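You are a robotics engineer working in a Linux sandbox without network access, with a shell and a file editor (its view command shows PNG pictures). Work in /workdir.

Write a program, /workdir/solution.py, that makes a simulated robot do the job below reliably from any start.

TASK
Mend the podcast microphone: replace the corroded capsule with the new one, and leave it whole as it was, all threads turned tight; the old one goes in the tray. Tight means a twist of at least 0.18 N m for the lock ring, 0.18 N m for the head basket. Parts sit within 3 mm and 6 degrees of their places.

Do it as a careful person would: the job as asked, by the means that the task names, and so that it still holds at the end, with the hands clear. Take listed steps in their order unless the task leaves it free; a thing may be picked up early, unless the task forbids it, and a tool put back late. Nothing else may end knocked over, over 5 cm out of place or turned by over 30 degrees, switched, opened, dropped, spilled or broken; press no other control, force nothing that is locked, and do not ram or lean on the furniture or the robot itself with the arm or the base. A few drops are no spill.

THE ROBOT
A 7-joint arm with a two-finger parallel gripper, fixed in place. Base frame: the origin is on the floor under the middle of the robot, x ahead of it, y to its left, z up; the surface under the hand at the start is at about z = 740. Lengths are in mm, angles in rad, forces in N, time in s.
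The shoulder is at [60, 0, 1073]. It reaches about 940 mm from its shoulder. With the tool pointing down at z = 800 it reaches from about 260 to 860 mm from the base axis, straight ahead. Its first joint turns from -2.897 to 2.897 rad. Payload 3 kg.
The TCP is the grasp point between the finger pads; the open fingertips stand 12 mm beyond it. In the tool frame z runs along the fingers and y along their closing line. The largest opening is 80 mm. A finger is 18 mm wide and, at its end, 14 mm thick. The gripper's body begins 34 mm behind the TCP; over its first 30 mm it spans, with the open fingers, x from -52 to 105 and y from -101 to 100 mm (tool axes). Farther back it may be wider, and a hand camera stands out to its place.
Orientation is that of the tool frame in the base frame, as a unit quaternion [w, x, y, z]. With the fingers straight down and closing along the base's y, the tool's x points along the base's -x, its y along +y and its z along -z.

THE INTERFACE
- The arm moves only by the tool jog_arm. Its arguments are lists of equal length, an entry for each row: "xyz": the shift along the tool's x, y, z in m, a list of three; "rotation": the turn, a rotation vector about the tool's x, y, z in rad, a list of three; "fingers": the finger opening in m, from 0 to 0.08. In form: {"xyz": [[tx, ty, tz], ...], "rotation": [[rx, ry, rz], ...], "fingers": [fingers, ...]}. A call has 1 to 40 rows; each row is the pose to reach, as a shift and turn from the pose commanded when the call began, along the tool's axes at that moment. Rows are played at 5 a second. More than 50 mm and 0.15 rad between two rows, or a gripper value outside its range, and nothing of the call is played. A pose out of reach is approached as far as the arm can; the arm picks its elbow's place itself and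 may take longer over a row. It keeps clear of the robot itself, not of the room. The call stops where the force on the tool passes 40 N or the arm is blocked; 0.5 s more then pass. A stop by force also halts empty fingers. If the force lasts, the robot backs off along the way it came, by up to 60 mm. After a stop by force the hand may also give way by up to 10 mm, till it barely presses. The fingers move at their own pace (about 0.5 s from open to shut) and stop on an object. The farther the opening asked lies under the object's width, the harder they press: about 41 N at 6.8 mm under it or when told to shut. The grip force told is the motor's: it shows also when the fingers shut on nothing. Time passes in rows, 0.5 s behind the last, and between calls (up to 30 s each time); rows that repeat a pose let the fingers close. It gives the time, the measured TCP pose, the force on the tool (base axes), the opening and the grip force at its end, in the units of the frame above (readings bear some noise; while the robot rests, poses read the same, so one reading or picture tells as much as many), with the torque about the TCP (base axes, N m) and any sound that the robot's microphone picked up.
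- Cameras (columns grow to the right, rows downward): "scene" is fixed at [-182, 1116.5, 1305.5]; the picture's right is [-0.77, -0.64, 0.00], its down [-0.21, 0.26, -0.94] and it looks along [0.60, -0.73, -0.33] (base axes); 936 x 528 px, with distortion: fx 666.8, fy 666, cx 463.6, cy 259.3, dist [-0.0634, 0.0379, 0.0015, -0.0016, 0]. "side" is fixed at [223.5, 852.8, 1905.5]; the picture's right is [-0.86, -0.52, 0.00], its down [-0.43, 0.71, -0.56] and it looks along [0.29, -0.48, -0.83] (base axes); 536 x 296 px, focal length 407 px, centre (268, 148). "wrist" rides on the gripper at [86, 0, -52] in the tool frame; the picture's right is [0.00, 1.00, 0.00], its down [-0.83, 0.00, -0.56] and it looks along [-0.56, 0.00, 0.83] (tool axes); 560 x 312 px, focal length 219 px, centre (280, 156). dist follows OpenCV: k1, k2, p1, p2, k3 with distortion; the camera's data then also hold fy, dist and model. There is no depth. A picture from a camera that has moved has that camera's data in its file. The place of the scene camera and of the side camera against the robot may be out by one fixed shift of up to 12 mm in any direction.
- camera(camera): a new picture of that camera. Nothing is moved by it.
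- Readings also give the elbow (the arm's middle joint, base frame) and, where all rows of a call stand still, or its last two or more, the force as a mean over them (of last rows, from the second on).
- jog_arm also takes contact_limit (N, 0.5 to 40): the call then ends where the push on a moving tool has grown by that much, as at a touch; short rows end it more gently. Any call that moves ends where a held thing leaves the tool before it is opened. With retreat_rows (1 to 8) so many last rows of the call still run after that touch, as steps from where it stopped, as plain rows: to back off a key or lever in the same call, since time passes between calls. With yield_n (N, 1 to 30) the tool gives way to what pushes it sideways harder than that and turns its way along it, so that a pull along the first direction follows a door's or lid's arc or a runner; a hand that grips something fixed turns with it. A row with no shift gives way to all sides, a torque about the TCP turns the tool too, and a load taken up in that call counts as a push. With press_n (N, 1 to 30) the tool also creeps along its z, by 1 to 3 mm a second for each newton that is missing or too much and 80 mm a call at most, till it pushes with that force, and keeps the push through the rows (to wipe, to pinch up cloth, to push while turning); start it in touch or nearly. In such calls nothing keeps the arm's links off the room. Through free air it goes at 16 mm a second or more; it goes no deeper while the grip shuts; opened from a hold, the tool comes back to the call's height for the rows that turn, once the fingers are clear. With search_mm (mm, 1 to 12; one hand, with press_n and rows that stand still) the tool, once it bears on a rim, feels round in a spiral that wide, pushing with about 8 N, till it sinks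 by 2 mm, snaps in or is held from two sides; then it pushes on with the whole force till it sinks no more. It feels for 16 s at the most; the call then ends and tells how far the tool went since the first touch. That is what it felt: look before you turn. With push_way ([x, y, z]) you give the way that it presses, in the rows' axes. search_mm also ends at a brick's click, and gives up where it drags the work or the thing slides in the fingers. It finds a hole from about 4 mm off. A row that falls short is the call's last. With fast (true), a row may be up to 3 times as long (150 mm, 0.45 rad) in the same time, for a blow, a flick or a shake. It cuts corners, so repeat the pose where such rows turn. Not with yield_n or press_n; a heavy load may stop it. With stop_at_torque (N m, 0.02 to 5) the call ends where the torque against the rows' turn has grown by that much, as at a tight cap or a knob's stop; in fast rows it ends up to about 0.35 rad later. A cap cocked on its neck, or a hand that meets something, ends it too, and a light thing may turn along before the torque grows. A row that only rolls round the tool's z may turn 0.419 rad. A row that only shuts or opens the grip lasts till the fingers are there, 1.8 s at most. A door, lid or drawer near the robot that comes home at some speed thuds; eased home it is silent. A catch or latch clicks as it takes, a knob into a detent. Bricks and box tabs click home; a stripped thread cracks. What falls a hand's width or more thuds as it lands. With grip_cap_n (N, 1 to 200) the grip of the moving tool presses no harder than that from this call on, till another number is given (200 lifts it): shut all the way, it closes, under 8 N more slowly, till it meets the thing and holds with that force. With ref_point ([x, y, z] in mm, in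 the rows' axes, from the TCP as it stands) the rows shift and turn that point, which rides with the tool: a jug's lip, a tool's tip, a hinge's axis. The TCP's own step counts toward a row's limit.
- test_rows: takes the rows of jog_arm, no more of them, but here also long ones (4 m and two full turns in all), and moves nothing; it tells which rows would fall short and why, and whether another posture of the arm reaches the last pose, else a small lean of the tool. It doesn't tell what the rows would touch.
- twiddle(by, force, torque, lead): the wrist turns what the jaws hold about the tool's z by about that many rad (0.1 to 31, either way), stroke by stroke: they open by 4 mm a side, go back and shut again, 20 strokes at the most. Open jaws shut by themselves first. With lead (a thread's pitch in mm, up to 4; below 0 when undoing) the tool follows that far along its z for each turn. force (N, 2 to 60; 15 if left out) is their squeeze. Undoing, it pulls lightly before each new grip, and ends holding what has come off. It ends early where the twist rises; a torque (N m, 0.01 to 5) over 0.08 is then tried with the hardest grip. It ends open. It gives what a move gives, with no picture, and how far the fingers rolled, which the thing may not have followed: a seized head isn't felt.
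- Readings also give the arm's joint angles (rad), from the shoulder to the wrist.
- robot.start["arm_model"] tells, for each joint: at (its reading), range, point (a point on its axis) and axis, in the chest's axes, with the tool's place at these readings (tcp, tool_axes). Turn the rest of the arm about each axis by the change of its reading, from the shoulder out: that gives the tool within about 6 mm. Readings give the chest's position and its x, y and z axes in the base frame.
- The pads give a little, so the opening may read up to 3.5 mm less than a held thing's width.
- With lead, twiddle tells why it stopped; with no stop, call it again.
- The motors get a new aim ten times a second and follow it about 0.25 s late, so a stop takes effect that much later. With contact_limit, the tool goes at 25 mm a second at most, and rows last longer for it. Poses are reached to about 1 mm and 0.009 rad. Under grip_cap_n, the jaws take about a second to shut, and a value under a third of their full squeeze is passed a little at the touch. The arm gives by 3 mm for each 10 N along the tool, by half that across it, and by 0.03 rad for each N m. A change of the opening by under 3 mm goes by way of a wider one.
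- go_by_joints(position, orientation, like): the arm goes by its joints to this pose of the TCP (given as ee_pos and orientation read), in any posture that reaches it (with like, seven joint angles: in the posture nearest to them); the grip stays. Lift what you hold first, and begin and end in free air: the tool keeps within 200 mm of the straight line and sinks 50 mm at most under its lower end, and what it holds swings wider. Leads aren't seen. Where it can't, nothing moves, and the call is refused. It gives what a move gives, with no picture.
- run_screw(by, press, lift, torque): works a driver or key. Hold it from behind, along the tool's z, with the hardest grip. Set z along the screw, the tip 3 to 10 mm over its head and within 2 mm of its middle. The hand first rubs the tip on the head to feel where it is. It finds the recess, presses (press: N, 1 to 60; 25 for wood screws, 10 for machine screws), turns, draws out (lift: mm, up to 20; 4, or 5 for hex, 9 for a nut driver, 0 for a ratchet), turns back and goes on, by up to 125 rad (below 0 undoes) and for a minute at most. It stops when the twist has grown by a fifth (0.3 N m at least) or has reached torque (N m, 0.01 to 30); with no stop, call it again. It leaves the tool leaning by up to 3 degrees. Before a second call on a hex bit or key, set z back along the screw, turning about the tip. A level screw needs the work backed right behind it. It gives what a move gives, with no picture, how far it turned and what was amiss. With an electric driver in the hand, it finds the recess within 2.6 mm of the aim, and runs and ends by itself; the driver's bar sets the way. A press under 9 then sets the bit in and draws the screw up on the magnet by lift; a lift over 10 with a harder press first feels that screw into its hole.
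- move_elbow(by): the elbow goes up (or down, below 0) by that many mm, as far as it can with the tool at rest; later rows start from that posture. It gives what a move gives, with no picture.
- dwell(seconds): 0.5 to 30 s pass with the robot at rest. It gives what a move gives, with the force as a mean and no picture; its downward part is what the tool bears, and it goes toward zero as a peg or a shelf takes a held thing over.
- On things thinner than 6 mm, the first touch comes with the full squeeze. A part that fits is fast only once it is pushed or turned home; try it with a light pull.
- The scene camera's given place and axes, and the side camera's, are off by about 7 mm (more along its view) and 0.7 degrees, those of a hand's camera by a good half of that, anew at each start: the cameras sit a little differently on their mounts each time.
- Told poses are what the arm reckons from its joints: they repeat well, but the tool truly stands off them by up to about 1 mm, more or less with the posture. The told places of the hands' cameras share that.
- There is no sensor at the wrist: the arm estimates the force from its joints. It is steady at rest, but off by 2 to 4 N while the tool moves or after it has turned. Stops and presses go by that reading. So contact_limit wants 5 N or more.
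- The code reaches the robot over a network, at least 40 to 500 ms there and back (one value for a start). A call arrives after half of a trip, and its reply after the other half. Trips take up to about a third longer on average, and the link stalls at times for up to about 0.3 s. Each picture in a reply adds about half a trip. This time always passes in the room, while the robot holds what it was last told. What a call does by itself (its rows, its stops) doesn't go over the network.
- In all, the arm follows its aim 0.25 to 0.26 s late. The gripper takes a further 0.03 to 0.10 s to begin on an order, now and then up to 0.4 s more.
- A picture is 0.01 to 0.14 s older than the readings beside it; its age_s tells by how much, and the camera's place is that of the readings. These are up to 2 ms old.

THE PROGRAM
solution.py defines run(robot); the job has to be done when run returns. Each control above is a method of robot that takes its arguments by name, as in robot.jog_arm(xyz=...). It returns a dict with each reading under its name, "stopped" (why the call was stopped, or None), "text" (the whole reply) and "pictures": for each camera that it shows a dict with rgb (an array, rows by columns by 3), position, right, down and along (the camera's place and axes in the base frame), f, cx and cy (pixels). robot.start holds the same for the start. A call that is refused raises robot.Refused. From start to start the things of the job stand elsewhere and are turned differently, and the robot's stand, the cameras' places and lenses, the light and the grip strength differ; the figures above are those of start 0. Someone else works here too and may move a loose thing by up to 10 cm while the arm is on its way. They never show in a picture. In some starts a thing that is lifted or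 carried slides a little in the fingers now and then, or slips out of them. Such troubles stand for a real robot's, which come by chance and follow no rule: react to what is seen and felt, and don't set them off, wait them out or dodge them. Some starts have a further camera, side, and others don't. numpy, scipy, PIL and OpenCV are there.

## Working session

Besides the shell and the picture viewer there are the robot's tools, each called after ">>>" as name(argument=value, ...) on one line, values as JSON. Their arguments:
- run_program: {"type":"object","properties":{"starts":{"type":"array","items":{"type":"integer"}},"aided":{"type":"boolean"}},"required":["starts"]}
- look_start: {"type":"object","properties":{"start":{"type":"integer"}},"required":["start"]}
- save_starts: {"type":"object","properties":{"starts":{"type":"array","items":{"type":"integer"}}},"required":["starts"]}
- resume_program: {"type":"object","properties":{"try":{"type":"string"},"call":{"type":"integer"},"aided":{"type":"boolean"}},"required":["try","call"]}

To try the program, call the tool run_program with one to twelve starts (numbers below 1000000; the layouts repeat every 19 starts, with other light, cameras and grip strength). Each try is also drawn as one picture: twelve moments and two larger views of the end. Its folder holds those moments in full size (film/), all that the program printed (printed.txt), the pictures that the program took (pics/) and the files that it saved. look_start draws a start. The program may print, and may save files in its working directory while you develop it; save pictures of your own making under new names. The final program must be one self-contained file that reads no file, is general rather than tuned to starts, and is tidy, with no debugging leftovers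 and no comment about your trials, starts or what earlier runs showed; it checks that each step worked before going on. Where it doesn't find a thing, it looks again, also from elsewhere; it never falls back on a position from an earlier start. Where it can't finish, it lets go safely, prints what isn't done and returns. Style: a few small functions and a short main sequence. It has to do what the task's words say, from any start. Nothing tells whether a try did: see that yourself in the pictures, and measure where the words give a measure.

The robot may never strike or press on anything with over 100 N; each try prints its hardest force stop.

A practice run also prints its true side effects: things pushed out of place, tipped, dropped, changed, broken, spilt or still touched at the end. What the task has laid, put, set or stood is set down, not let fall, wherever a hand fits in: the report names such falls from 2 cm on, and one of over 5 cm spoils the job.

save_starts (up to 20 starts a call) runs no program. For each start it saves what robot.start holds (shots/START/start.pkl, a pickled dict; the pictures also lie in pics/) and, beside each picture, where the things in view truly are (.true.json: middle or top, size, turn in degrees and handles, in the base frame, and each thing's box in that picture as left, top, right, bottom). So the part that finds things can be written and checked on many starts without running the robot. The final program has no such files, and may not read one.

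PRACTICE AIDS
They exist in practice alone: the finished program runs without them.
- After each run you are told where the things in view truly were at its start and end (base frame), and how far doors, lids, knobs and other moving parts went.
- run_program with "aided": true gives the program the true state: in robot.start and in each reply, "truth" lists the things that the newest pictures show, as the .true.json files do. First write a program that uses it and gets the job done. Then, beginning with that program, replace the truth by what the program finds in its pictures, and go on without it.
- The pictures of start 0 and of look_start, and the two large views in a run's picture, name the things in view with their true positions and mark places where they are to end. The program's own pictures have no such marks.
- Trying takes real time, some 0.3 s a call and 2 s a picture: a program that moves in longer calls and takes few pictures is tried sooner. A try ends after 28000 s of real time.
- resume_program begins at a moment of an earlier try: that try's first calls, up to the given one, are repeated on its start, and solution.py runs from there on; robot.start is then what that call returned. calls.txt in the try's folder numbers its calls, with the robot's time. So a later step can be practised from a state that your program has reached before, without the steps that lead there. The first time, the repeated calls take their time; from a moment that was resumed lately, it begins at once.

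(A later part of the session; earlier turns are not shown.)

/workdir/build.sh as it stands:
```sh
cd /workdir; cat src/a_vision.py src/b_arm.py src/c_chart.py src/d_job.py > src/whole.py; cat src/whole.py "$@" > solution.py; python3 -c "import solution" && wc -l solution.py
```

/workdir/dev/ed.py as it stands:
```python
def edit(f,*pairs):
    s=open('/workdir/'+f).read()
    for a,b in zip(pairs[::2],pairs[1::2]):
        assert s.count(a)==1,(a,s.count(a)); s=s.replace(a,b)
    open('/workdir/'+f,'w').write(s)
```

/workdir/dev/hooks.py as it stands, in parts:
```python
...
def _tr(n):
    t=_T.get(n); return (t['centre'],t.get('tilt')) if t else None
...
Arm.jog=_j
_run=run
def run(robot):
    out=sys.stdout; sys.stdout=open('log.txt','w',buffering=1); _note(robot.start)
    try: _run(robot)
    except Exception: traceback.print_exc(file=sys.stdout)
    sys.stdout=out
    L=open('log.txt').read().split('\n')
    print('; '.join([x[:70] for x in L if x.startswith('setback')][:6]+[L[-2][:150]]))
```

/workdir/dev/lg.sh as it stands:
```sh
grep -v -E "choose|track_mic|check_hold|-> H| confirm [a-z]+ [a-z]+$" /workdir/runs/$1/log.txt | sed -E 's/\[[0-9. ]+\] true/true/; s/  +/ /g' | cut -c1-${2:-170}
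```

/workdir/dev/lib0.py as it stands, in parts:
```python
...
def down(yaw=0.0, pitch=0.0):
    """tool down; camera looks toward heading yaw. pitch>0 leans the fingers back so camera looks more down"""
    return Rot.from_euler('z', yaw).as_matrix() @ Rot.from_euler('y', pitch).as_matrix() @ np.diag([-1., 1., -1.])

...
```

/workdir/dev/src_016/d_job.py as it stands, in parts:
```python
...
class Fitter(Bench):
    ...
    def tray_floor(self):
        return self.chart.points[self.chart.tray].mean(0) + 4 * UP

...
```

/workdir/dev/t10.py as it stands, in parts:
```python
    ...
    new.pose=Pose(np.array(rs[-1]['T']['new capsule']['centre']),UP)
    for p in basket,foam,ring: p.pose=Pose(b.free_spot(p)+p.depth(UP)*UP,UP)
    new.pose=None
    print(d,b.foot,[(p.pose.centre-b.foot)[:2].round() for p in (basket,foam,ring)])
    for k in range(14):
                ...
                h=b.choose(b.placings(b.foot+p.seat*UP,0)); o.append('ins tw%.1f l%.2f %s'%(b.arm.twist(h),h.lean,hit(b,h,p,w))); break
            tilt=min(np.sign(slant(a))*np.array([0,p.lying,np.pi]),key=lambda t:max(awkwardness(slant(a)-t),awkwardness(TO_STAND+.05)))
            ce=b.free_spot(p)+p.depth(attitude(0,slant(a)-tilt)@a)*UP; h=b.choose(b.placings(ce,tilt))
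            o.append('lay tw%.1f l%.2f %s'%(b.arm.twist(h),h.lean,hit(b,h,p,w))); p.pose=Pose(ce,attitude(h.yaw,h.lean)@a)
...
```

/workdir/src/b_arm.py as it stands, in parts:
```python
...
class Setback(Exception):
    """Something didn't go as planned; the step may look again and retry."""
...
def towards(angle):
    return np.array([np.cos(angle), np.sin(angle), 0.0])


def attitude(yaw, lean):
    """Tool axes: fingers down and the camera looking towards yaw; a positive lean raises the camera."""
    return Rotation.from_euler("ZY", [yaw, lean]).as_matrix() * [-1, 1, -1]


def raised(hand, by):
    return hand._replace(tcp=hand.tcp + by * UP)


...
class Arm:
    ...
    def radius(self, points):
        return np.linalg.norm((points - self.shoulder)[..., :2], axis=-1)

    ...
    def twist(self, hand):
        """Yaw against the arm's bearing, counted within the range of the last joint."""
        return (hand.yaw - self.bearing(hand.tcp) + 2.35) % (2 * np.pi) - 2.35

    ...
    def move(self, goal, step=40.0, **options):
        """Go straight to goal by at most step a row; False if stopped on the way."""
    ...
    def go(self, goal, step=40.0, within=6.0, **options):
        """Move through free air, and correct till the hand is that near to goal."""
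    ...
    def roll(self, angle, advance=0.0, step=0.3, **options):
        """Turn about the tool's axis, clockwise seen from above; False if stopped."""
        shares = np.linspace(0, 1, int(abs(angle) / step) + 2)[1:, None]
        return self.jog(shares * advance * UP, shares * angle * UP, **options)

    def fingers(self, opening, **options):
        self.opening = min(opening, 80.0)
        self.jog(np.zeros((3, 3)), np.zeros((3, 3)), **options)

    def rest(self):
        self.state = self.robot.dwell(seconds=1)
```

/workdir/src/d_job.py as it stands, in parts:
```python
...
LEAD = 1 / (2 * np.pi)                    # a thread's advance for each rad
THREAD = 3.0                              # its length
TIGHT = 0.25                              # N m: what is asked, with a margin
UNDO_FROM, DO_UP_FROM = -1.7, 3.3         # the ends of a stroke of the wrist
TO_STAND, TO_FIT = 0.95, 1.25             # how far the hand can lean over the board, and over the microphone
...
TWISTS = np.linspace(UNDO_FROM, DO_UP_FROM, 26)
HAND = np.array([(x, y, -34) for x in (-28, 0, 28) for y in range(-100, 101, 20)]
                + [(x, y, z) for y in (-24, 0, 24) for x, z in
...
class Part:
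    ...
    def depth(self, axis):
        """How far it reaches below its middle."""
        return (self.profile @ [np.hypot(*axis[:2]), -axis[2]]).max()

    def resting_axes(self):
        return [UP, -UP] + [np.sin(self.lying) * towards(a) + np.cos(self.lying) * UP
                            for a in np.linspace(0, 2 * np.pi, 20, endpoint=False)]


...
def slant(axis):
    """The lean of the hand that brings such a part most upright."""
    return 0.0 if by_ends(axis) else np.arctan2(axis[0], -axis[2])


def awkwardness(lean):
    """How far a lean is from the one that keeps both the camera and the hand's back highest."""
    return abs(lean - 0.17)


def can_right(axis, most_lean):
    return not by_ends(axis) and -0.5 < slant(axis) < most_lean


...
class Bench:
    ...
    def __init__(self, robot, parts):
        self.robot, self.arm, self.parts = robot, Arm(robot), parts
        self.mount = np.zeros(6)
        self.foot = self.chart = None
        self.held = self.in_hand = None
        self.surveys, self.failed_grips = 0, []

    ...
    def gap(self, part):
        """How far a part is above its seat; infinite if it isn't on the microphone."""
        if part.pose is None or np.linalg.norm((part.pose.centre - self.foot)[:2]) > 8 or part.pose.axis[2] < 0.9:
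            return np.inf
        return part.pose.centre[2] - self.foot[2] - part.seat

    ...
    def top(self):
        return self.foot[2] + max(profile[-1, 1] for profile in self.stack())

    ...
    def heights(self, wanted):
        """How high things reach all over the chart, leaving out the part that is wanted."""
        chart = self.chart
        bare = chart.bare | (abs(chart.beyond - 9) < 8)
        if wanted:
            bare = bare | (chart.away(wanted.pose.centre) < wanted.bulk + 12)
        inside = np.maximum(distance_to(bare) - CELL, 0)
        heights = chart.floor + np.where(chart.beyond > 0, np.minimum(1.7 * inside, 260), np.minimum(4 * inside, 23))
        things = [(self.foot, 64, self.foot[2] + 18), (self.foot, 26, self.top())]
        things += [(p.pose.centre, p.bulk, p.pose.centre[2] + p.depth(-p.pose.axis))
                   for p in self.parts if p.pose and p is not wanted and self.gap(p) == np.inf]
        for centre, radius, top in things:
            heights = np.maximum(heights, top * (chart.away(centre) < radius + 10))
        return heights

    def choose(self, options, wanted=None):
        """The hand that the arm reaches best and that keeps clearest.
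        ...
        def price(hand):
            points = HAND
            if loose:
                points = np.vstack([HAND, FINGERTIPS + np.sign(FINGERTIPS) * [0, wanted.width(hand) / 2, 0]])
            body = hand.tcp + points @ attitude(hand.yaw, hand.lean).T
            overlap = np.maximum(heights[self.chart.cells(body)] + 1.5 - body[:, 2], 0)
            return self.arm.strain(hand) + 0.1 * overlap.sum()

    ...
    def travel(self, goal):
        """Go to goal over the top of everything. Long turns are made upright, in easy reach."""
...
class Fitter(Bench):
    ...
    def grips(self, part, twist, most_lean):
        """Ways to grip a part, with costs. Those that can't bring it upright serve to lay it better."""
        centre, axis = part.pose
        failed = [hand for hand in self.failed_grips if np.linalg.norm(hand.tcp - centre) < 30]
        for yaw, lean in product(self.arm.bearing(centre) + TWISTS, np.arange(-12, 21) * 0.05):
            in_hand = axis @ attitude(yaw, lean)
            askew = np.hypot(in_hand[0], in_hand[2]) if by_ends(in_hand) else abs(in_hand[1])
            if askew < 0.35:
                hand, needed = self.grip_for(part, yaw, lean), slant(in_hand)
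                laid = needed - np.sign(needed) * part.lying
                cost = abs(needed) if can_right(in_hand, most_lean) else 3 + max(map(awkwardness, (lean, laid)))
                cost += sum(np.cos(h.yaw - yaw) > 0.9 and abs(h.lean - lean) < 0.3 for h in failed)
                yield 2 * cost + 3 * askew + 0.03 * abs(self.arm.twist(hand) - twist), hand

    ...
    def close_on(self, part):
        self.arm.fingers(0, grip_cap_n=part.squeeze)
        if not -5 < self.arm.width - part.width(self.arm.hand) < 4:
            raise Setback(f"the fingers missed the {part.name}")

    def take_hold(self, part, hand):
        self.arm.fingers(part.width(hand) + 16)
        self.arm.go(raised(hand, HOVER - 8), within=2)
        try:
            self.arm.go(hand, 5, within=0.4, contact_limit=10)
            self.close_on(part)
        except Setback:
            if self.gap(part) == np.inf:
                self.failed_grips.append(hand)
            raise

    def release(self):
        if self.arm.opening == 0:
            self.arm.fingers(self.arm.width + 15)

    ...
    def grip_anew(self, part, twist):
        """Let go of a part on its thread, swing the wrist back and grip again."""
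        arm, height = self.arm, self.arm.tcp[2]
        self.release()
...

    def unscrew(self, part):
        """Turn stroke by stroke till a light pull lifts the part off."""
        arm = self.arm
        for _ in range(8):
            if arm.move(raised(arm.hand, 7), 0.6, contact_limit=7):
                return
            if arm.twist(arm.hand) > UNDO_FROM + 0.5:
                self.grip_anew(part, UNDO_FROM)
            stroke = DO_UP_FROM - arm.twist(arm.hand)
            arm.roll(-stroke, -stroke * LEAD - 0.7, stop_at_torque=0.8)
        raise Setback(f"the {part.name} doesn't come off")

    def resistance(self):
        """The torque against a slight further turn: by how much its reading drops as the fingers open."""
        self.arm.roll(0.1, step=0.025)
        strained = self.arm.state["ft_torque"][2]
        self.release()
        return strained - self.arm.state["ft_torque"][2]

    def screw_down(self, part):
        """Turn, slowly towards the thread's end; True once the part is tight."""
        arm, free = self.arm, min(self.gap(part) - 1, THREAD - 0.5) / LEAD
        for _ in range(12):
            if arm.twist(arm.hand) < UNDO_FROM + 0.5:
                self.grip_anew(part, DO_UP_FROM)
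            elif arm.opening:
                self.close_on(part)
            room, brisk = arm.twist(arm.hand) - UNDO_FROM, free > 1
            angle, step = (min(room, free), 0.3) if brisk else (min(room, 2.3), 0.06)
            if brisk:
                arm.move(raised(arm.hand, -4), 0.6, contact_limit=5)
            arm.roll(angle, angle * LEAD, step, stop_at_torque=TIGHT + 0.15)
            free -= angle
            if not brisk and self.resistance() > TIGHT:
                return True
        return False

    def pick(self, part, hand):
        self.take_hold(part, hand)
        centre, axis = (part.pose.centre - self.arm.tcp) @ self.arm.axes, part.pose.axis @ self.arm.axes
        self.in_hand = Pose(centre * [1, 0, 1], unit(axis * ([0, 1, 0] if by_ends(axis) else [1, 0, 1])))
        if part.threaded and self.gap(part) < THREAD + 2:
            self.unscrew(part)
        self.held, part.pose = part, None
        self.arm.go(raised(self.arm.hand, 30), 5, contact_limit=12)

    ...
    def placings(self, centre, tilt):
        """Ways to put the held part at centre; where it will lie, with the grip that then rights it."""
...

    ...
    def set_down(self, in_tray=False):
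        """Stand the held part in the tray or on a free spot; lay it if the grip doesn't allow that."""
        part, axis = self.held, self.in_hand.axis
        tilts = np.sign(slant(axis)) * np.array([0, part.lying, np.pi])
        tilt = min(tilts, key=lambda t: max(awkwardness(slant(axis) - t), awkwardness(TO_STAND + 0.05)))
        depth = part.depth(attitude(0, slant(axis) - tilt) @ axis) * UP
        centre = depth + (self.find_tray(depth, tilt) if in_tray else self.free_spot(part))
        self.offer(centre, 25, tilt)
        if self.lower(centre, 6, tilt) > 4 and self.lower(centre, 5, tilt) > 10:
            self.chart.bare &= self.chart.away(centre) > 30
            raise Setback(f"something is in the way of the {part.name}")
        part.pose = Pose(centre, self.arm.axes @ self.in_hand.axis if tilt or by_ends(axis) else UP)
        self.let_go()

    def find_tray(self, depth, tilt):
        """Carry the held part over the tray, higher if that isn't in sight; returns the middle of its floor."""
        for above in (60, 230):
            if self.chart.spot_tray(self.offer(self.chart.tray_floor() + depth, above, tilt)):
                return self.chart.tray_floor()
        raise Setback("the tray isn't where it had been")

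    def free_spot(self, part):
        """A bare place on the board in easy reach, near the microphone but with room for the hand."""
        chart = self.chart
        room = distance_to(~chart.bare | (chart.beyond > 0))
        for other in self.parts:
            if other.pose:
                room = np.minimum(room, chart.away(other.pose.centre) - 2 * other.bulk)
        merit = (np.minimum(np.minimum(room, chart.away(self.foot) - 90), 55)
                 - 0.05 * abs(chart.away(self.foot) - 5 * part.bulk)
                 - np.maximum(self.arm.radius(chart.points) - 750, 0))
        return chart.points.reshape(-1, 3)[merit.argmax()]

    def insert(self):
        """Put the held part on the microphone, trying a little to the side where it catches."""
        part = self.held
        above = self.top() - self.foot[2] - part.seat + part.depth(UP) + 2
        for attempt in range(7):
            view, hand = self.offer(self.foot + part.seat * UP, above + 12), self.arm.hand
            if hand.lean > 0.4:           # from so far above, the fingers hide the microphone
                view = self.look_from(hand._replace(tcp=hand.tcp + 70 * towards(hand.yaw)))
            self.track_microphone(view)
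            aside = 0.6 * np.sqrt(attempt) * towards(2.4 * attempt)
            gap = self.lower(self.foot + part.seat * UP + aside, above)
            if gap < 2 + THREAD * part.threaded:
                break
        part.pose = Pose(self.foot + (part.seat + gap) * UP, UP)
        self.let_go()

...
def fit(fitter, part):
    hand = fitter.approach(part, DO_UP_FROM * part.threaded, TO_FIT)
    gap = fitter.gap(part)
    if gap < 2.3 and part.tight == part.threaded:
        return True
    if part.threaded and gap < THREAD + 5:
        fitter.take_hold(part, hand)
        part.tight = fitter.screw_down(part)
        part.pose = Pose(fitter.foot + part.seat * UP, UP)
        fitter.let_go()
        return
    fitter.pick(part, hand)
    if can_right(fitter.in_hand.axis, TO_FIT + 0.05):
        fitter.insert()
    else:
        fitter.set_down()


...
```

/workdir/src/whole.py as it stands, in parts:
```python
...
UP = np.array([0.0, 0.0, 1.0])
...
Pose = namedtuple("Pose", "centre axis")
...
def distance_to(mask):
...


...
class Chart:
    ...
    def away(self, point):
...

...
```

```bash
cd /workdir/dev; python3 - <<'E'
from ed import edit
s=open('../src/d_job.py').read()
fs=s[s.index('    def free_spot('):s.index('    def insert(')]
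edit('src/d_job.py',
'''        tilts = np.sign(slant(axis)) * np.array([0, part.lying, np.pi])
        tilt = min(tilts, key=lambda t: max(awkwardness(slant(axis) - t), awkwardness(TO_STAND + 0.05)))
''','''        tilt = part.tilt_to_rest(axis)
''',
'''    def resting_axes(self):''','''    def tilt_to_rest(self, axis):
        """The least tilt at which a hand that has its axis so can put it down."""
        tilts = np.sign(slant(axis)) * np.array([0, self.lying, np.pi])
        return min(tilts, key=lambda tilt: max(awkwardness(slant(axis) - tilt), awkwardness(TO_STAND + 0.05)))

    def resting_axes(self):''',
'''                laid = needed - np.sign(needed) * part.lying
                cost = abs(needed) if can_right(in_hand, most_lean) else 3 + max(map(awkwardness, (lean, laid)))
                cost += sum(np.cos(h.yaw - yaw) > 0.9 and abs(h.lean - lean) < 0.3 for h in failed)
''','''                tilt = part.tilt_to_rest(in_hand)
                detour = 2 * max(abs(tilt), part.lying) + max(awkwardness(lean), awkwardness(needed - tilt))
                cost = abs(needed) if can_right(in_hand, most_lean) else detour
                cost += sum(np.cos(h.yaw - yaw) > 0.9 and abs(h.lean - lean) < 0.3 for h in tried)
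''',
"failed = [hand for hand in self.failed_grips","tried = [hand for hand in self.tried_grips",
"self.surveys, self.failed_grips","self.surveys, self.tried_grips",
'''        try:
            self.arm.go(hand, 5, within=0.4, contact_limit=10)
            self.close_on(part)
        except Setback:
            if self.gap(part) == np.inf:
                self.failed_grips.append(hand)
            raise
''','''        self.arm.go(hand, 5, within=0.4, contact_limit=10)
        self.close_on(part)
''',
'''    def take_hold(self, part, hand):
''','''    def take_hold(self, part, hand):
        if self.gap(part) == np.inf:
            self.tried_grips.append(hand)
''',
"HAND = np.array([(x, y, -34) for x in (-28, 0, 28) for y in range(-100, 101, 20)]","HAND = np.array(list(product((-28, 0, 28), range(-100, 101, 20), (-34, -90)))",
"+ 1.5 - body[:, 2], 0)","+ 1 - body[:, 2], 0)",
"0.1 * overlap.sum()","0.5 * np.sqrt(overlap).sum()",
"top * (chart.away","(top + 6) * (chart.away",
"centre = depth + (self.find_tray(depth, tilt) if in_tray else self.free_spot(part))","centre = self.tray_spot(depth, tilt) if in_tray else self.free_spot(depth, tilt)",
'''    def find_tray(self, depth, tilt):
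        """Carry the held part over the tray, higher if that isn't in sight; returns the middle of its floor."""''','''    def tray_spot(self, depth, tilt):
        """The place in the middle of the tray, as seen from over it, or from higher if need be."""''',
"return self.chart.tray_floor()\n","return self.chart.tray_floor() + depth\n",
fs,'''    def free_spot(self, depth, tilt):
        """A bare place on the board in easy reach, near the microphone but with room for the hand."""
        chart = self.chart
        room = np.minimum(distance_to(~chart.bare | (chart.beyond > 0)), chart.away(self.foot) - 90)
        for other in self.parts:
            if other.pose:
                room = np.minimum(room, chart.away(other.pose.centre) - 2 * other.bulk)
        costs = (np.maximum(55 - room, 0) / 15 + abs(chart.away(self.foot) - 5 * self.held.bulk) / 300
                 + np.maximum(self.arm.radius(chart.points) - 750, 0) / 15)[::8, ::8].ravel()
        spots = chart.points[::8, ::8].reshape(-1, 3) + depth
        hand = self.choose((costs[i] + cost, *hands) for i in costs.argsort()[:120]
                           for cost, *hands in self.placings(spots[i], tilt))
        return hand.tcp + attitude(hand.yaw, hand.lean) @ self.in_hand.centre

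''')
edit('dev/t10.py',"    for p in basket,foam,ring: p.pose=Pose(b.free_spot(p)+p.depth(UP)*UP,UP)","    for p in basket,foam,ring: b.held=p; b.in_hand=Pose((p.hold+3)*UP,-UP); t0=time.time(); p.pose=Pose(b.free_spot(p.depth(UP)*UP,0),UP); t0=time.time()-t0",
"print(d,b.foot,","print(d,'%.1fs'%t0,b.foot,",
"tilt=min(np.sign(slant(a))*np.array([0,p.lying,np.pi]),key=lambda t:max(awkwardness(slant(a)-t),awkwardness(TO_STAND+.05)))","tilt=p.tilt_to_rest(a); b.held=p",
"ce=b.free_spot(p)+p.depth(attitude(0,slant(a)-tilt)@a)*UP","ce=b.free_spot(p.depth(attitude(0,slant(a)-tilt)@a)*UP,tilt)")
E
cd ..; sh build.sh dev/hooks.py; cd dev; for i in 0 1 2 3; do python3 t10.py $i > /tmp/o$i 2>&1 & done; wait; cat /tmp/o? | grep -E "runs|HIT|LOOP|Error|lay.*lay"; cat /tmp/o? | wc -l;  cat /tmp/o? | grep -c lay
```

```text
990 solution.py
../runs/016_start13 1.9s [544.16 488.16 754.23] [array([-160.,  120.]), array([ 100., -120.]), array([120., -40.])]
ring   r128 z760 ax-1.0:|grip tw2.5 l0.15 |lay tw2.7 l0.15 |grip tw1.7 l-0.60 |lay tw-1.1 l0.97 HIT foam 4|ENDS tw0.5 l0.00 |lay tw3.1 l0.00 |grip tw1.5 l-0.45 |ins tw-1.5 l1.12 
new    r198 z753 ax-0.1:|grip tw1.7 l-0.55 HIT floor 13|ins tw1.5 l1.16 
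../runs/016_start3 1.8s [629.06 361.51 754.7 ] [array([ 100., -180.]), array([-40., 140.]), array([ -40., -140.])]
ring   r126 z761 ax-1.0:|grip tw2.5 l0.15 |lay tw2.7 l0.15 |grip tw-0.9 l-0.60 |lay tw1.3 l0.97 |grip tw1.3 l-0.50 |ins tw-1.5 l1.07 
../runs/016_start14 1.8s [529.85 210.18 754.16] [array([100., 180.]), array([  40., -140.]), array([120., -80.])]
new    r166 z753 ax-0.1:|grip tw2.3 l-0.50 HIT floor 4|ins tw-1.5 l1.20 
new    r190 z767 ax-0.1:|grip tw0.5 l-0.55 HIT ring 1|ins tw1.5 l1.15 
../runs/016_start4 1.9s [529.9  359.53 755.59] [array([ 100., -180.]), array([ -40., -140.]), array([120.,  80.])]
../runs/016_start16 1.8s [614.58 417.25 754.62] [array([-120.,  160.]), array([ 120., -100.]), array([-120.,   40.])]
foam   r120 z773 ax0.0:|grip tw1.3 l-0.55 HIT mic 1|ins tw1.5 l1.02 
ring   r 95 z761 ax1.0:|grip tw1.5 l0.00 HIT base 1|ins tw-0.1 l0.00 
new    r186 z753 ax-0.1:|grip tw-1.1 l-0.55 HIT floor 13|ins tw-1.5 l1.15 
../runs/016_start6 2.2s [629.83 360.16 754.39] [array([ 100., -180.]), array([ -40., -140.]), array([-40., 180.])]
new    r 77 z768 ax-0.1:|grip tw-1.7 l0.60 HIT base 9|lay tw0.9 l0.60 |grip tw0.9 l-0.55 |ins tw1.5 l1.15 
new    r144 z768 ax-0.1:|grip tw0.7 l-0.50 HIT mic 4|ins tw1.5 l1.20 
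../runs/016_start17 1.9s [680.41 210.07 755.13] [array([ 100., -180.]), array([ 40., 140.]), array([ -40., -140.])]
../runs/016_start8 2.0s [529.61 310.28 754.55] [array([ 100., -180.]), array([ 40., 140.]), array([120.,  80.])]
new    r135 z768 ax-0.1:|grip tw1.3 l0.15 HIT foam 1|lay tw0.3 l0.15 |grip tw3.3 l-0.55 |ins tw-1.5 l1.15 
new    r169 z753 ax-0.1:|grip tw-0.9 l0.15 HIT floor 13|lay tw0.3 l0.15 |grip tw3.3 l-0.55 |ins tw-1.5 l1.15 
120
63
```

>>> run_program(starts=[8,16,3,13,2,5,15,18], aided=true)

```text
start 8: the program ran to its end; ended at 794 s after 415 calls; force stops 0; side effects: none; picture: runs/022_start8/film.png
truly, at the start (base frame, mm): new capsule middle [507.0, 718.0, 753.0], turned 5.0 degrees; head basket middle [530.0, 310.0, 846.0], turned -90.0 degrees; tray top [530.0, 20.0, 758.0], turned -90.0 degrees; red scrap tray middle [530.0, 20.0, 765.0], turned -90.0 degrees; podcast microphone middle [530.0, 310.0, 793.0], turned -90.0 degrees
truly, at the end (base frame, mm): new capsule middle [530.0, 309.0, 841.0], turned 3.0 degrees; head basket middle [530.0, 309.0, 846.0], turned 144.0 degrees; corroded capsule middle [530.0, 21.0, 776.0], turned -121.0 degrees; tray top [530.0, 20.0, 758.0], turned -90.0 degrees; podcast microphone middle [530.0, 309.0, 793.0], turned -90.0 degrees; beige kit board middle [580.0, 310.0, 753.0], turned -90.0 degrees; microphone leaflet middle [856.0, 337.0, 873.0], turned -87.0 degrees; red scrap tray middle [530.0, 20.0, 765.0], turned -90.0 degrees
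the microphone is mended

start 16: the program ran to its end; ended at 762 s after 403 calls; force stops 0; side effects: none; picture: runs/022_start16/film.png
truly, at the start (base frame, mm): new capsule middle [340.0, 727.0, 753.0], turned 50.0 degrees; head basket middle [615.0, 417.0, 846.0], turned -45.0 degrees; tray top [820.0, 212.0, 758.0], turned -45.0 degrees; podcast microphone middle [615.0, 417.0, 793.0], turned -45.0 degrees; beige kit board middle [651.0, 452.0, 753.0], turned -45.0 degrees; red scrap tray middle [820.0, 212.0, 765.0], turned -45.0 degrees
truly, at the end (base frame, mm): new capsule middle [614.0, 416.0, 841.0], turned 179.0 degrees; head basket middle [615.0, 416.0, 846.0], turned -176.0 degrees; corroded capsule middle [821.0, 213.0, 776.0], turned -69.0 degrees; tray top [820.0, 212.0, 758.0], turned -45.0 degrees; podcast microphone middle [615.0, 416.0, 793.0], turned -45.0 degrees; beige kit board middle [650.0, 452.0, 753.0], turned -45.0 degrees; red scrap tray middle [820.0, 212.0, 765.0], turned -45.0 degrees; microphone leaflet middle [827.0, 680.0, 873.0], turned -46.0 degrees
the microphone is mended

start 3: the program ran to its end; ended at 739 s after 384 calls; force stops 0; side effects: none; picture: runs/022_start3/film.png
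truly, at the start (base frame, mm): new capsule middle [682.0, 613.0, 772.0], turned 151.0 degrees; head basket middle [630.0, 360.0, 846.0], turned -90.0 degrees; tray top [630.0, 70.0, 758.0], turned -90.0 degrees; podcast microphone middle [630.0, 360.0, 793.0], turned -90.0 degrees; beige kit board middle [680.0, 360.0, 753.0], turned -90.0 degrees; red scrap tray middle [630.0, 70.0, 765.0], turned -90.0 degrees
truly, at the end (base frame, mm): new capsule middle [630.0, 361.0, 841.0], turned 47.0 degrees; head basket middle [630.0, 361.0, 846.0], turned 139.0 degrees; corroded capsule middle [631.0, 71.0, 776.0], turned -115.0 degrees; tray top [630.0, 70.0, 758.0], turned -90.0 degrees; podcast microphone middle [630.0, 361.0, 793.0], turned -90.0 degrees; beige kit board middle [680.0, 360.0, 753.0], turned -90.0 degrees; red scrap tray middle [630.0, 70.0, 765.0], turned -90.0 degrees; microphone leaflet middle [955.0, 461.0, 873.0], turned -93.0 degrees
the microphone is mended

start 13: the program ran to its end; ended at 777 s after 382 calls; force stops 0; side effects: none; picture: runs/022_start13/film.png
truly, at the start (base frame, mm): new capsule middle [252.0, 699.0, 772.0], turned -9.0 degrees; head basket middle [545.0, 488.0, 846.0], turned -45.0 degrees; tray top [750.0, 283.0, 758.0], turned -45.0 degrees
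truly, at the end (base frame, mm): new capsule middle [544.0, 489.0, 841.0], turned -39.0 degrees; head basket middle [545.0, 488.0, 846.0], turned -172.0 degrees; corroded capsule middle [752.0, 283.0, 776.0], turned -56.0 degrees; tray top [750.0, 283.0, 758.0], turned -45.0 degrees; podcast microphone middle [545.0, 488.0, 793.0], turned -45.0 degrees; beige kit board middle [580.0, 523.0, 753.0], turned -45.0 degrees; red scrap tray middle [750.0, 283.0, 765.0], turned -45.0 degrees; microphone leaflet middle [779.0, 734.0, 873.0], turned -42.0 degrees
the microphone is mended

start 2: the program ran to its end; ended at 1034 s after 574 calls; force stops 0; side effects: none; picture: runs/022_start2/film.png
truly, at the start (base frame, mm): new capsule middle [736.0, 451.0, 772.0], turned 52.0 degrees; head basket middle [680.0, 310.0, 846.0], turned -90.0 degrees; tray top [680.0, 20.0, 758.0], turned -90.0 degrees; podcast microphone middle [680.0, 310.0, 793.0], turned -90.0 degrees
truly, at the end (base frame, mm): new capsule middle [680.0, 309.0, 841.0], turned 33.0 degrees; head basket middle [680.0, 310.0, 846.0], turned -26.0 degrees; corroded capsule middle [680.0, 20.0, 776.0], turned -115.0 degrees; tray top [680.0, 20.0, 758.0], turned -90.0 degrees; podcast microphone middle [680.0, 310.0, 793.0], turned -90.0 degrees; beige kit board middle [730.0, 310.0, 753.0], turned -90.0 degrees; microphone leaflet middle [1001.0, 314.0, 873.0], turned -89.0 degrees; red scrap tray middle [680.0, 20.0, 765.0], turned -90.0 degrees
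setback: the head basket doesn't come off; setback: the lock ring doesn't come off; the microphone is mended

start 5: the program ran to its end; ended at 889 s after 413 calls; force stops 0; side effects: none; picture: runs/022_start5/film.png
truly, at the start (base frame, mm): new capsule middle [550.0, 641.0, 772.0], turned -80.0 degrees; head basket middle [530.0, 310.0, 846.0], turned -90.0 degrees; tray top [530.0, 20.0, 758.0], turned -90.0 degrees; red scrap tray middle [530.0, 20.0, 765.0], turned -90.0 degrees; folded yellow t-shirt middle [763.0, -210.0, 777.0], turned -89.0 degrees; podcast microphone middle [530.0, 310.0, 793.0], turned -90.0 degrees; folded yellow t-shirt middle [772.0, -217.0, 756.0], turned -91.0 degrees; pile board middle [770.0, -215.0, 743.0], turned -90.0 degrees; beige kit board middle [580.0, 310.0, 753.0], turned -90.0 degrees
truly, at the end (base frame, mm): new capsule middle [529.0, 310.0, 841.0], turned -101.0 degrees; head basket middle [530.0, 310.0, 846.0], turned 140.0 degrees; corroded capsule middle [530.0, 20.0, 776.0], turned -121.0 degrees; tray top [530.0, 20.0, 758.0], turned -90.0 degrees; podcast microphone middle [530.0, 310.0, 793.0], turned -90.0 degrees; beige kit board middle [580.0, 310.0, 753.0], turned -90.0 degrees; red scrap tray middle [530.0, 20.0, 765.0], turned -90.0 degrees; microphone leaflet middle [873.0, 294.0, 873.0], turned -91.0 degrees
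the microphone is mended

start 15: the program ran to its end; ended at 714 s after 370 calls; force stops 0; side effects: none; picture: runs/022_start15/film.png
truly, at the start (base frame, mm): new capsule middle [570.0, 553.0, 772.0], turned -97.0 degrees; head basket middle [530.0, 360.0, 846.0], turned -90.0 degrees; tray top [530.0, 70.0, 758.0], turned -90.0 degrees
truly, at the end (base frame, mm): new capsule middle [530.0, 361.0, 841.0], turned -108.0 degrees; head basket middle [530.0, 360.0, 846.0], turned 138.0 degrees; corroded capsule middle [532.0, 70.0, 776.0], turned -119.0 degrees; tray top [530.0, 70.0, 758.0], turned -90.0 degrees; podcast microphone middle [530.0, 360.0, 793.0], turned -90.0 degrees; beige kit board middle [580.0, 360.0, 753.0], turned -90.0 degrees; red scrap tray middle [530.0, 70.0, 765.0], turned -90.0 degrees; microphone leaflet middle [877.0, 401.0, 873.0], turned -89.0 degrees
the microphone is mended

start 18: the program ran to its end; ended at 805 s after 402 calls; force stops 0; side effects: none; picture: runs/022_start18/film.png
truly, at the start (base frame, mm): new capsule middle [569.0, 529.0, 772.0], turned -40.0 degrees; head basket middle [530.0, 310.0, 846.0], turned -90.0 degrees; tray top [530.0, 20.0, 758.0], turned -90.0 degrees; podcast microphone middle [530.0, 310.0, 793.0], turned -90.0 degrees
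truly, at the end (base frame, mm): new capsule middle [530.0, 310.0, 841.0], turned -55.0 degrees; head basket middle [530.0, 310.0, 846.0], turned 137.0 degrees; corroded capsule middle [529.0, 20.0, 776.0], turned -113.0 degrees; tray top [530.0, 20.0, 758.0], turned -90.0 degrees; podcast microphone middle [530.0, 310.0, 793.0], turned -92.0 degrees; beige kit board middle [580.0, 310.0, 753.0], turned -90.0 degrees; red scrap tray middle [530.0, 20.0, 765.0], turned -90.0 degrees; microphone leaflet middle [863.0, 245.0, 873.0], turned -93.0 degrees
the microphone is mended
```

```bash
cd /workdir; for d in runs/022_*; do echo $d $(awk '/screw_down/{printf " |%s:",$4} /resistance/{r=1} r&&/->/{printf " %s",$2; r=0}' $d/log.txt) "unscrew stops:" $(awk '/unscrew/{u=1} /set_down/{u=0} u&&/torque grew/{n++} END{print n+0}' $d/log.txt) $(grep -E "fingers 3 .* w 3[5-8]\.[0-9] [2-6][0-9]" $d/log.txt | head -1 | sed -E 's/.* w/w/'); done; sh dev/lg.sh 022_start2 135| awk '/unscrew head/{f=1} f' | head -42
```

```text
runs/022_start13 |ring: 0.03 -0.08 0.30 |basket: 0.00 0.00 0.31 unscrew stops: 0 w 36.9 37.6
runs/022_start15 |ring: 0.03 0.45 |basket: 0.11 0.58 unscrew stops: 0 w 37.2 36.2
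runs/022_start16 |ring: 0.01 0.72 |basket: 0.03 0.10 0.67 unscrew stops: 0 w 36.0 43.7
runs/022_start18 |ring: 0.06 0.67 |basket: -0.06 0.97 unscrew stops: 0 w 36.7 44.5
runs/022_start2 |ring: 0.04 0.04 0.04 0.04 0.12 0.10 0.01 |ring: 0.21 0.66 |basket: 0.03 0.02 0.03 0.03 -0.01 0.02 0.03 |basket: 0.71 unscrew stops: 24 w 36.4 29.9
runs/022_start3 |ring: 0.10 0.57 |basket: 0.09 0.82 unscrew stops: 0 w 37.1 28.3
runs/022_start5 |ring: 0.07 0.03 0.28 |basket: 0.04 0.30 unscrew stops: 0 w 36.9 36.1
runs/022_start8 |ring: 0.04 0.40 |basket: 0.05 0.40 unscrew stops: 0 w 37.1 29.6
 91.2 unscrew head basket
 93.0 move 13 H([680. 309.1 860.3] tw-1.70 l0.00) F [-1.8, -1.3, 0.8] Tz 0.01 w 48.8 29.8 row 6: the force on the tool changed by 
 96.2 roll 17 H([680.3 310. 860.5] tw0.05 l0.00) F [-0.2, 0.2, -4.3] Tz -0.81 w 48.8 30.1 row 7: the torque grew by the amount as 
 98.5 move 13 H([680.3 310. 860.5] tw0.05 l0.00) F [-0.8, -1.0, 0.5] Tz 0.0 w 48.8 30.0 row 8: the force on the tool changed by 
 102.5 roll 5 H([680.4 310.4 860. ] tw-1.71 l0.00) F [-0.7, -1.4, 4.2] Tz 0.81 w 63.8 0.0 
 107.0 fingers 3 H([679.9 309.7 860. ] tw-1.70 l-0.01) F [1.3, -0.5, 4.9] Tz 0.78 w 49.2 29.7 
 109.6 roll 17 H([680.1 310.1 860.3] tw-0.13 l-0.00) F [-1.8, 0.6, -3.5] Tz -0.83 w 49.2 30.0 row 6: the torque grew by the amount as 
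 111.5 move 13 H([680.1 310.2 860.3] tw-0.13 l-0.00) F [-0.7, -0.5, -0.3] Tz 0.01 w 49.2 29.9 row 6: the force on the tool changed by 
 114.3 roll 4 H([680.7 310. 860.3] tw-1.71 l0.00) F [-0.5, 0.0, 2.1] Tz 1.01 w 64.2 0.1 
 118.9 fingers 3 H([679.8 309.7 861. ] tw-1.70 l0.00) F [0.3, 1.3, 2.3] Tz 0.81 w 49.2 29.7 
 121.4 roll 17 H([680. 310. 861.2] tw-0.14 l0.00) F [-2.2, 0.8, -4.5] Tz -0.73 w 49.0 29.9 row 6: the torque grew by the amount as 
 123.3 move 13 H([680. 310. 861.2] tw-0.14 l0.00) F [-0.7, -0.6, -0.1] Tz 0.01 w 49.0 30.3 row 6: the force on the tool changed by 
 126.2 roll 4 H([681. 309.6 861.7] tw-1.71 l-0.00) F [1.2, 0.2, 4.0] Tz 0.65 w 64.0 0.1 
 130.7 fingers 3 H([680. 309.8 861. ] tw-1.70 l-0.00) F [2.4, -1.9, 5.4] Tz 0.68 w 49.0 30.0 
 133.2 roll 17 H([679.8 309.9 861.3] tw0.03 l-0.00) F [-2.4, 1.7, -6.5] Tz -0.86 w 49.0 29.7 row 7: the torque grew by the amount as 
 135.1 move 13 H([679.8 309.9 861.3] tw0.03 l-0.00) F [-0.6, -0.1, 0.4] Tz 0.01 w 49.0 30.3 row 6: the force on the tool changed by 
 138.2 roll 5 H([680.7 310.3 861.6] tw-1.70 l0.00) F [2.7, -0.9, 5.1] Tz 0.95 w 64.0 0.1 
 142.7 fingers 3 H([679.8 309.6 861. ] tw-1.70 l-0.00) F [1.6, 0.2, 5.0] Tz 0.86 w 49.6 30.1 
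 145.3 roll 17 H([679.9 309.9 861.2] tw-0.11 l-0.00) F [-1.5, 0.2, -3.4] Tz -0.72 w 49.6 30.1 row 6: the torque grew by the amount as 
 147.2 move 13 H([679.9 309.9 861.2] tw-0.11 l-0.00) F [-0.3, -0.6, -0.5] Tz -0.02 w 49.6 30.3 row 6: the force on the tool changed by 
 150.1 roll 4 H([679.3 309.8 861.5] tw-1.71 l0.00) F [1.1, 0.9, 4.5] Tz 0.64 w 64.6 0.0 
 154.6 fingers 3 H([680.2 308.8 861.9] tw-1.70 l0.00) F [1.7, 1.5, 4.4] Tz 0.68 w 49.6 30.4 
 156.9 roll 17 H([680.8 310.4 862. ] tw-0.01 l0.00) F [-1.0, -1.8, -3.9] Tz -0.82 w 49.6 30.1 row 7: the torque grew by the amount as 
 158.9 move 13 H([680.8 310.4 862. ] tw-0.02 l0.00) F [-0.5, -0.5, -0.2] Tz 0.04 w 49.6 30.4 row 6: the force on the tool changed by 
 161.9 roll 5 H([680. 310.1 861.9] tw-1.71 l0.01) F [2.4, 2.7, 2.4] Tz 0.97 w 64.6 0.0 
 165.5 fingers 3 H([680.1 309.7 862.2] tw-1.70 l0.00) F [2.1, 2.1, 2.8] Tz 0.85 w 49.4 29.9 
 167.6 roll 17 H([679.9 310. 862.2] tw-0.10 l-0.00) F [-1.1, -1.8, -3.0] Tz -0.85 w 49.4 30.0 row 6: the torque grew by the amount as 
 169.6 move 13 H([679.9 310. 862.2] tw-0.10 l-0.00) F [-1.2, -0.7, 0.5] Tz -0.04 w 49.4 30.4 row 7: the force on the tool changed by 
 172.6 roll 4 H([679.8 309.8 862.3] tw-1.71 l0.00) F [-0.3, 1.2, 5.2] Tz 0.83 w 64.3 0.1 
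 175.1 fingers 3 H([679.8 309.6 862.3] tw-1.70 l0.00) F [-0.5, 1.2, 4.6] Tz 0.78 w 49.2 30.0 
 177.7 roll 17 H([680. 310. 862.5] tw-0.10 l0.00) F [-1.4, 0.3, -5.7] Tz -0.78 w 49.2 29.5 row 6: the torque grew by the amount as 
setback: the head basket doesn't come off
 179.6 let_go
 182.8 approach head basket -1.70
 mic [679.86 309.45 754.44] 0.50 ([680.0, 310.0, 793.0], 0) 
 REC confirm p19 head basket P([679.9 309.5 848.7] [0. 0. 1.]) sup 0.53 true ([680.0, 310.0, 848.0], 0)
 190.5 pick head basket H([679.9 309.5 862.7] tw-1.70 l0.00)
 190.5 take_hold head basket H([679.9 309.5 862.7] tw-1.70 l0.00)
 199.5 fingers 3 H([679.5 310.2 862.9] tw-1.70 l0.00) F [-0.1, 1.7, -1.2] Tz -0.09 w 48.9 30.5 
 199.5 unscrew head basket
 201.5 move 13 H([679.5 310.2 862.9] tw-1.70 l0.00) F [-0.8, -0.1, -0.1] Tz -0.01 w 48.9 30.3 row 7: the force on the tool changed by 
 204.2 roll 17 H([679.5 309.9 863.2] tw0.14 l-0.00) F [-1.9, -1.0, -2.7] Tz -0.82 w 48.9 30.0 row 7: the torque grew by the amount as 
```

```bash
cd /workdir/dev; python3 - <<'E'
from ed import edit
s=open('../src/d_job.py').read()
old=s[s.index('    def unscrew('):s.index('    def pick(')]
edit('src/d_job.py',old,'''    def unscrew(self, part):
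        """Turn stroke by stroke till a light pull lifts the part off."""
        arm, squeeze = self.arm, part.squeeze if self.gap(part) < SEATED else LIGHT
        for _ in range(7):
            if arm.move(raised(arm.hand, 7), 0.6, contact_limit=7, grip_cap_n=part.squeeze):
                return
            if arm.twist(arm.hand) > UNDO_FROM + 0.5:
                self.grip_anew(part, UNDO_FROM)
            stroke = DO_UP_FROM - arm.twist(arm.hand)
            arm.roll(-stroke, -stroke * LEAD - 0.7, grip_cap_n=squeeze)
            squeeze = LIGHT
        raise Setback(f"the {part.name} doesn't come off")

    def resistance(self):
        """The torque against a slight further turn: by how much its reading drops as the fingers open."""
        self.arm.roll(0.12, step=0.03)
        strained = self.arm.state["ft_torque"][2]
        self.release()
        return strained - self.arm.state["ft_torque"][2]

    def screw_down(self, part):
        """Spin the part down its thread, then snug it bit by bit; True once it is tight."""
        arm, to_spin = self.arm, min(self.gap(part), THREAD) / LEAD
        for _ in range(16):
            if arm.twist(arm.hand) < UNDO_FROM + 0.5:
                self.grip_anew(part, DO_UP_FROM)
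            else:
                self.close_on(part)
            if to_spin > 0:
                stroke = min(arm.twist(arm.hand) - UNDO_FROM, to_spin)
                arm.move(raised(arm.hand, -4), 0.6, contact_limit=5)
                arm.roll(stroke, stroke * LEAD, grip_cap_n=LIGHT)
                to_spin -= stroke
            elif (torque := self.resistance()) > TIGHT:
                return True
            elif torque < TIGHT / 3:
                to_spin = 2.0
        return False

''','''UNDO_FROM, DO''','''LIGHT = 11                                # N: a squeeze that slips before the whole microphone turns
SEATED = 2.3                              # the most that a part may seem to be above its seat
UNDO_FROM, DO''','gap < 2.3','gap < SEATED')
edit('dev/hooks.py','_run=run\n','''import os
_S=int(os.getcwd().split('start')[-1]) if 'start' in os.getcwd() else -1
_rng=np.random.default_rng(abs(_S)); _drops={}
_pick=Fitter.pick
def _p(s,part,hand):
    on=s.gap(part)<np.inf; _pick(s,part,hand)
    if DROPS and part.name not in _drops:
        _drops[part.name]=1
        if _rng.random()<DROPS:
            off=_rng.uniform(5,60)*towards(_rng.uniform(0,7))
            z=s.top()+18+part.bulk+np.linalg.norm(s.in_hand.centre)
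            s.travel(s.arm.hand._replace(tcp=np.r_[s.foot[:2],z]+off))
            s.arm.fingers(80); s.arm.rest(); s.arm.go(raised(s.arm.hand,30)); s.arm.fingers(0)
            print('setback: DROP',part.name,_tr(part.name)); raise Setback('d')
Fitter.pick=_p
DROPS=0
_run=run
''',"""if x.startswith('setback')][:6]""","""if x.startswith('setback') and x!='setback: d'][:12]""","x[:70] for","x[9:70] for",
"    out=sys.stdout;","    global _rng; _rng=np.random.default_rng(int(robot.start['pictures']['wrist']['rgb'].sum()))\n    out=sys.stdout;")
E
cd ..; echo "DROPS=0.6" > dev/drops.py; sh build.sh dev/hooks.py dev/drops.py
```

```text
991 solution.pyTraceback (most recent call last):
  File "<stdin>", line 4, in <module>
  File "/workdir/dev/ed.py", line 4, in edit
    assert s.count(a)==1,(a,s.count(a)); s=s.replace(a,b)
           ^^^^^^^^^^^^^
AssertionError: ('UNDO_FROM, DO', 2)
```

>>> run_program(starts=[2,18,3,0,7,10], aided=true)

```text
start 2: the program ran to its end; ended at 1032 s after 564 calls; force stops 0; side effects: none; picture: runs/023_start2/film.png
truly, at the start (base frame, mm): new capsule middle [736.0, 451.0, 772.0], turned 52.0 degrees; head basket middle [680.0, 310.0, 846.0], turned -90.0 degrees; tray top [680.0, 20.0, 758.0], turned -90.0 degrees; podcast microphone middle [680.0, 310.0, 793.0], turned -90.0 degrees
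truly, at the end (base frame, mm): new capsule middle [680.0, 309.0, 841.0], turned 33.0 degrees; head basket middle [680.0, 309.0, 846.0], turned -81.0 degrees; corroded capsule middle [680.0, 20.0, 776.0], turned -115.0 degrees; tray top [680.0, 20.0, 758.0], turned -90.0 degrees; podcast microphone middle [680.0, 309.0, 793.0], turned -90.0 degrees; beige kit board middle [730.0, 310.0, 753.0], turned -90.0 degrees; microphone leaflet middle [1001.0, 314.0, 873.0], turned -89.0 degrees; red scrap tray middle [680.0, 20.0, 765.0], turned -90.0 degrees
setback: the head basket doesn't come off; setback: the lock ring doesn't come off; the microphone is mended

start 18: the program ran to its end; ended at 783 s after 383 calls; force stops 0; side effects: none; picture: runs/023_start18/film.png
truly, at the start (base frame, mm): new capsule middle [569.0, 529.0, 772.0], turned -40.0 degrees; head basket middle [530.0, 310.0, 846.0], turned -90.0 degrees; tray top [530.0, 20.0, 758.0], turned -90.0 degrees; podcast microphone middle [530.0, 310.0, 793.0], turned -90.0 degrees
truly, at the end (base frame, mm): new capsule middle [530.0, 311.0, 841.0], turned -42.0 degrees; head basket middle [530.0, 311.0, 846.0], turned 136.0 degrees; corroded capsule middle [531.0, 21.0, 776.0], turned -113.0 degrees; tray top [530.0, 20.0, 758.0], turned -90.0 degrees; podcast microphone middle [530.0, 311.0, 793.0], turned -91.0 degrees; beige kit board middle [580.0, 310.0, 753.0], turned -90.0 degrees; red scrap tray middle [530.0, 20.0, 765.0], turned -90.0 degrees; microphone leaflet middle [863.0, 245.0, 873.0], turned -93.0 degrees
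the microphone is mended

start 3: the program ran to its end; ended at 796 s after 418 calls; force stops 0; side effects: none; picture: runs/023_start3/film.png
truly, at the start (base frame, mm): new capsule middle [682.0, 613.0, 772.0], turned 151.0 degrees; head basket middle [630.0, 360.0, 846.0], turned -90.0 degrees; tray top [630.0, 70.0, 758.0], turned -90.0 degrees; podcast microphone middle [630.0, 360.0, 793.0], turned -90.0 degrees; beige kit board middle [680.0, 360.0, 753.0], turned -90.0 degrees; red scrap tray middle [630.0, 70.0, 765.0], turned -90.0 degrees
truly, at the end (base frame, mm): new capsule middle [630.0, 361.0, 841.0], turned 42.0 degrees; head basket middle [630.0, 360.0, 846.0], turned 139.0 degrees; corroded capsule middle [631.0, 70.0, 776.0], turned -104.0 degrees; tray top [630.0, 70.0, 758.0], turned -90.0 degrees; podcast microphone middle [630.0, 360.0, 793.0], turned -90.0 degrees; beige kit board middle [680.0, 360.0, 753.0], turned -90.0 degrees; red scrap tray middle [630.0, 70.0, 765.0], turned -90.0 degrees; microphone leaflet middle [955.0, 461.0, 873.0], turned -93.0 degrees
the microphone is mended

start 0: the program ran to its end; ended at 784 s after 416 calls; force stops 0; side effects: none; picture: runs/023_start0/film.png
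truly, at the start (base frame, mm): new capsule middle [514.0, 475.0, 772.0], turned -63.0 degrees; head basket middle [530.0, 310.0, 846.0], turned -90.0 degrees; tray top [530.0, 20.0, 758.0], turned -90.0 degrees; podcast microphone middle [530.0, 310.0, 793.0], turned -90.0 degrees
truly, at the end (base frame, mm): new capsule middle [529.0, 311.0, 841.0], turned -76.0 degrees; head basket middle [529.0, 311.0, 846.0], turned 141.0 degrees; corroded capsule middle [530.0, 20.0, 776.0], turned -121.0 degrees; tray top [530.0, 20.0, 758.0], turned -90.0 degrees; podcast microphone middle [529.0, 311.0, 793.0], turned -90.0 degrees; beige kit board middle [580.0, 310.0, 753.0], turned -90.0 degrees; microphone leaflet middle [850.0, 356.0, 873.0], turned -89.0 degrees; red scrap tray middle [530.0, 20.0, 765.0], turned -90.0 degrees
the microphone is mended

start 7: the program ran to its end; ended at 714 s after 375 calls; force stops 0; side effects: none; picture: runs/023_start7/film.png
truly, at the start (base frame, mm): new capsule middle [648.0, 495.0, 772.0], turned 94.0 degrees; head basket middle [580.0, 260.0, 846.0], turned -90.0 degrees; tray top [580.0, -30.0, 758.0], turned -90.0 degrees
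truly, at the end (base frame, mm): new capsule middle [582.0, 261.0, 841.0], turned 80.0 degrees; head basket middle [581.0, 261.0, 846.0], turned 140.0 degrees; corroded capsule middle [580.0, -30.0, 776.0], turned -109.0 degrees; tray top [580.0, -30.0, 758.0], turned -90.0 degrees; podcast microphone middle [581.0, 261.0, 793.0], turned -90.0 degrees; beige kit board middle [630.0, 260.0, 753.0], turned -90.0 degrees; microphone leaflet middle [908.0, 289.0, 873.0], turned -90.0 degrees; red scrap tray middle [580.0, -30.0, 765.0], turned -90.0 degrees
the microphone is mended

start 10: the program ran to its end; ended at 907 s after 406 calls; force stops 0; side effects: none; picture: runs/023_start10/film.png
truly, at the start (base frame, mm): new capsule middle [594.0, 565.0, 772.0], turned -117.0 degrees; head basket middle [530.0, 260.0, 846.0], turned -90.0 degrees; tray top [530.0, -30.0, 758.0], turned -90.0 degrees; red scrap tray middle [530.0, -30.0, 765.0], turned -90.0 degrees; podcast microphone middle [530.0, 260.0, 793.0], turned -90.0 degrees; beige kit board middle [580.0, 260.0, 753.0], turned -90.0 degrees
truly, at the end (base frame, mm): new capsule middle [530.0, 261.0, 841.0], turned -147.0 degrees; head basket middle [530.0, 260.0, 846.0], turned 141.0 degrees; corroded capsule middle [529.0, -30.0, 776.0], turned -122.0 degrees; tray top [530.0, -30.0, 758.0], turned -90.0 degrees; podcast microphone middle [530.0, 260.0, 793.0], turned -90.0 degrees; beige kit board middle [580.0, 260.0, 753.0], turned -90.0 degrees; red scrap tray middle [530.0, -30.0, 765.0], turned -90.0 degrees; microphone leaflet middle [857.0, 368.0, 873.0], turned -88.0 degrees
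the microphone is mended
```

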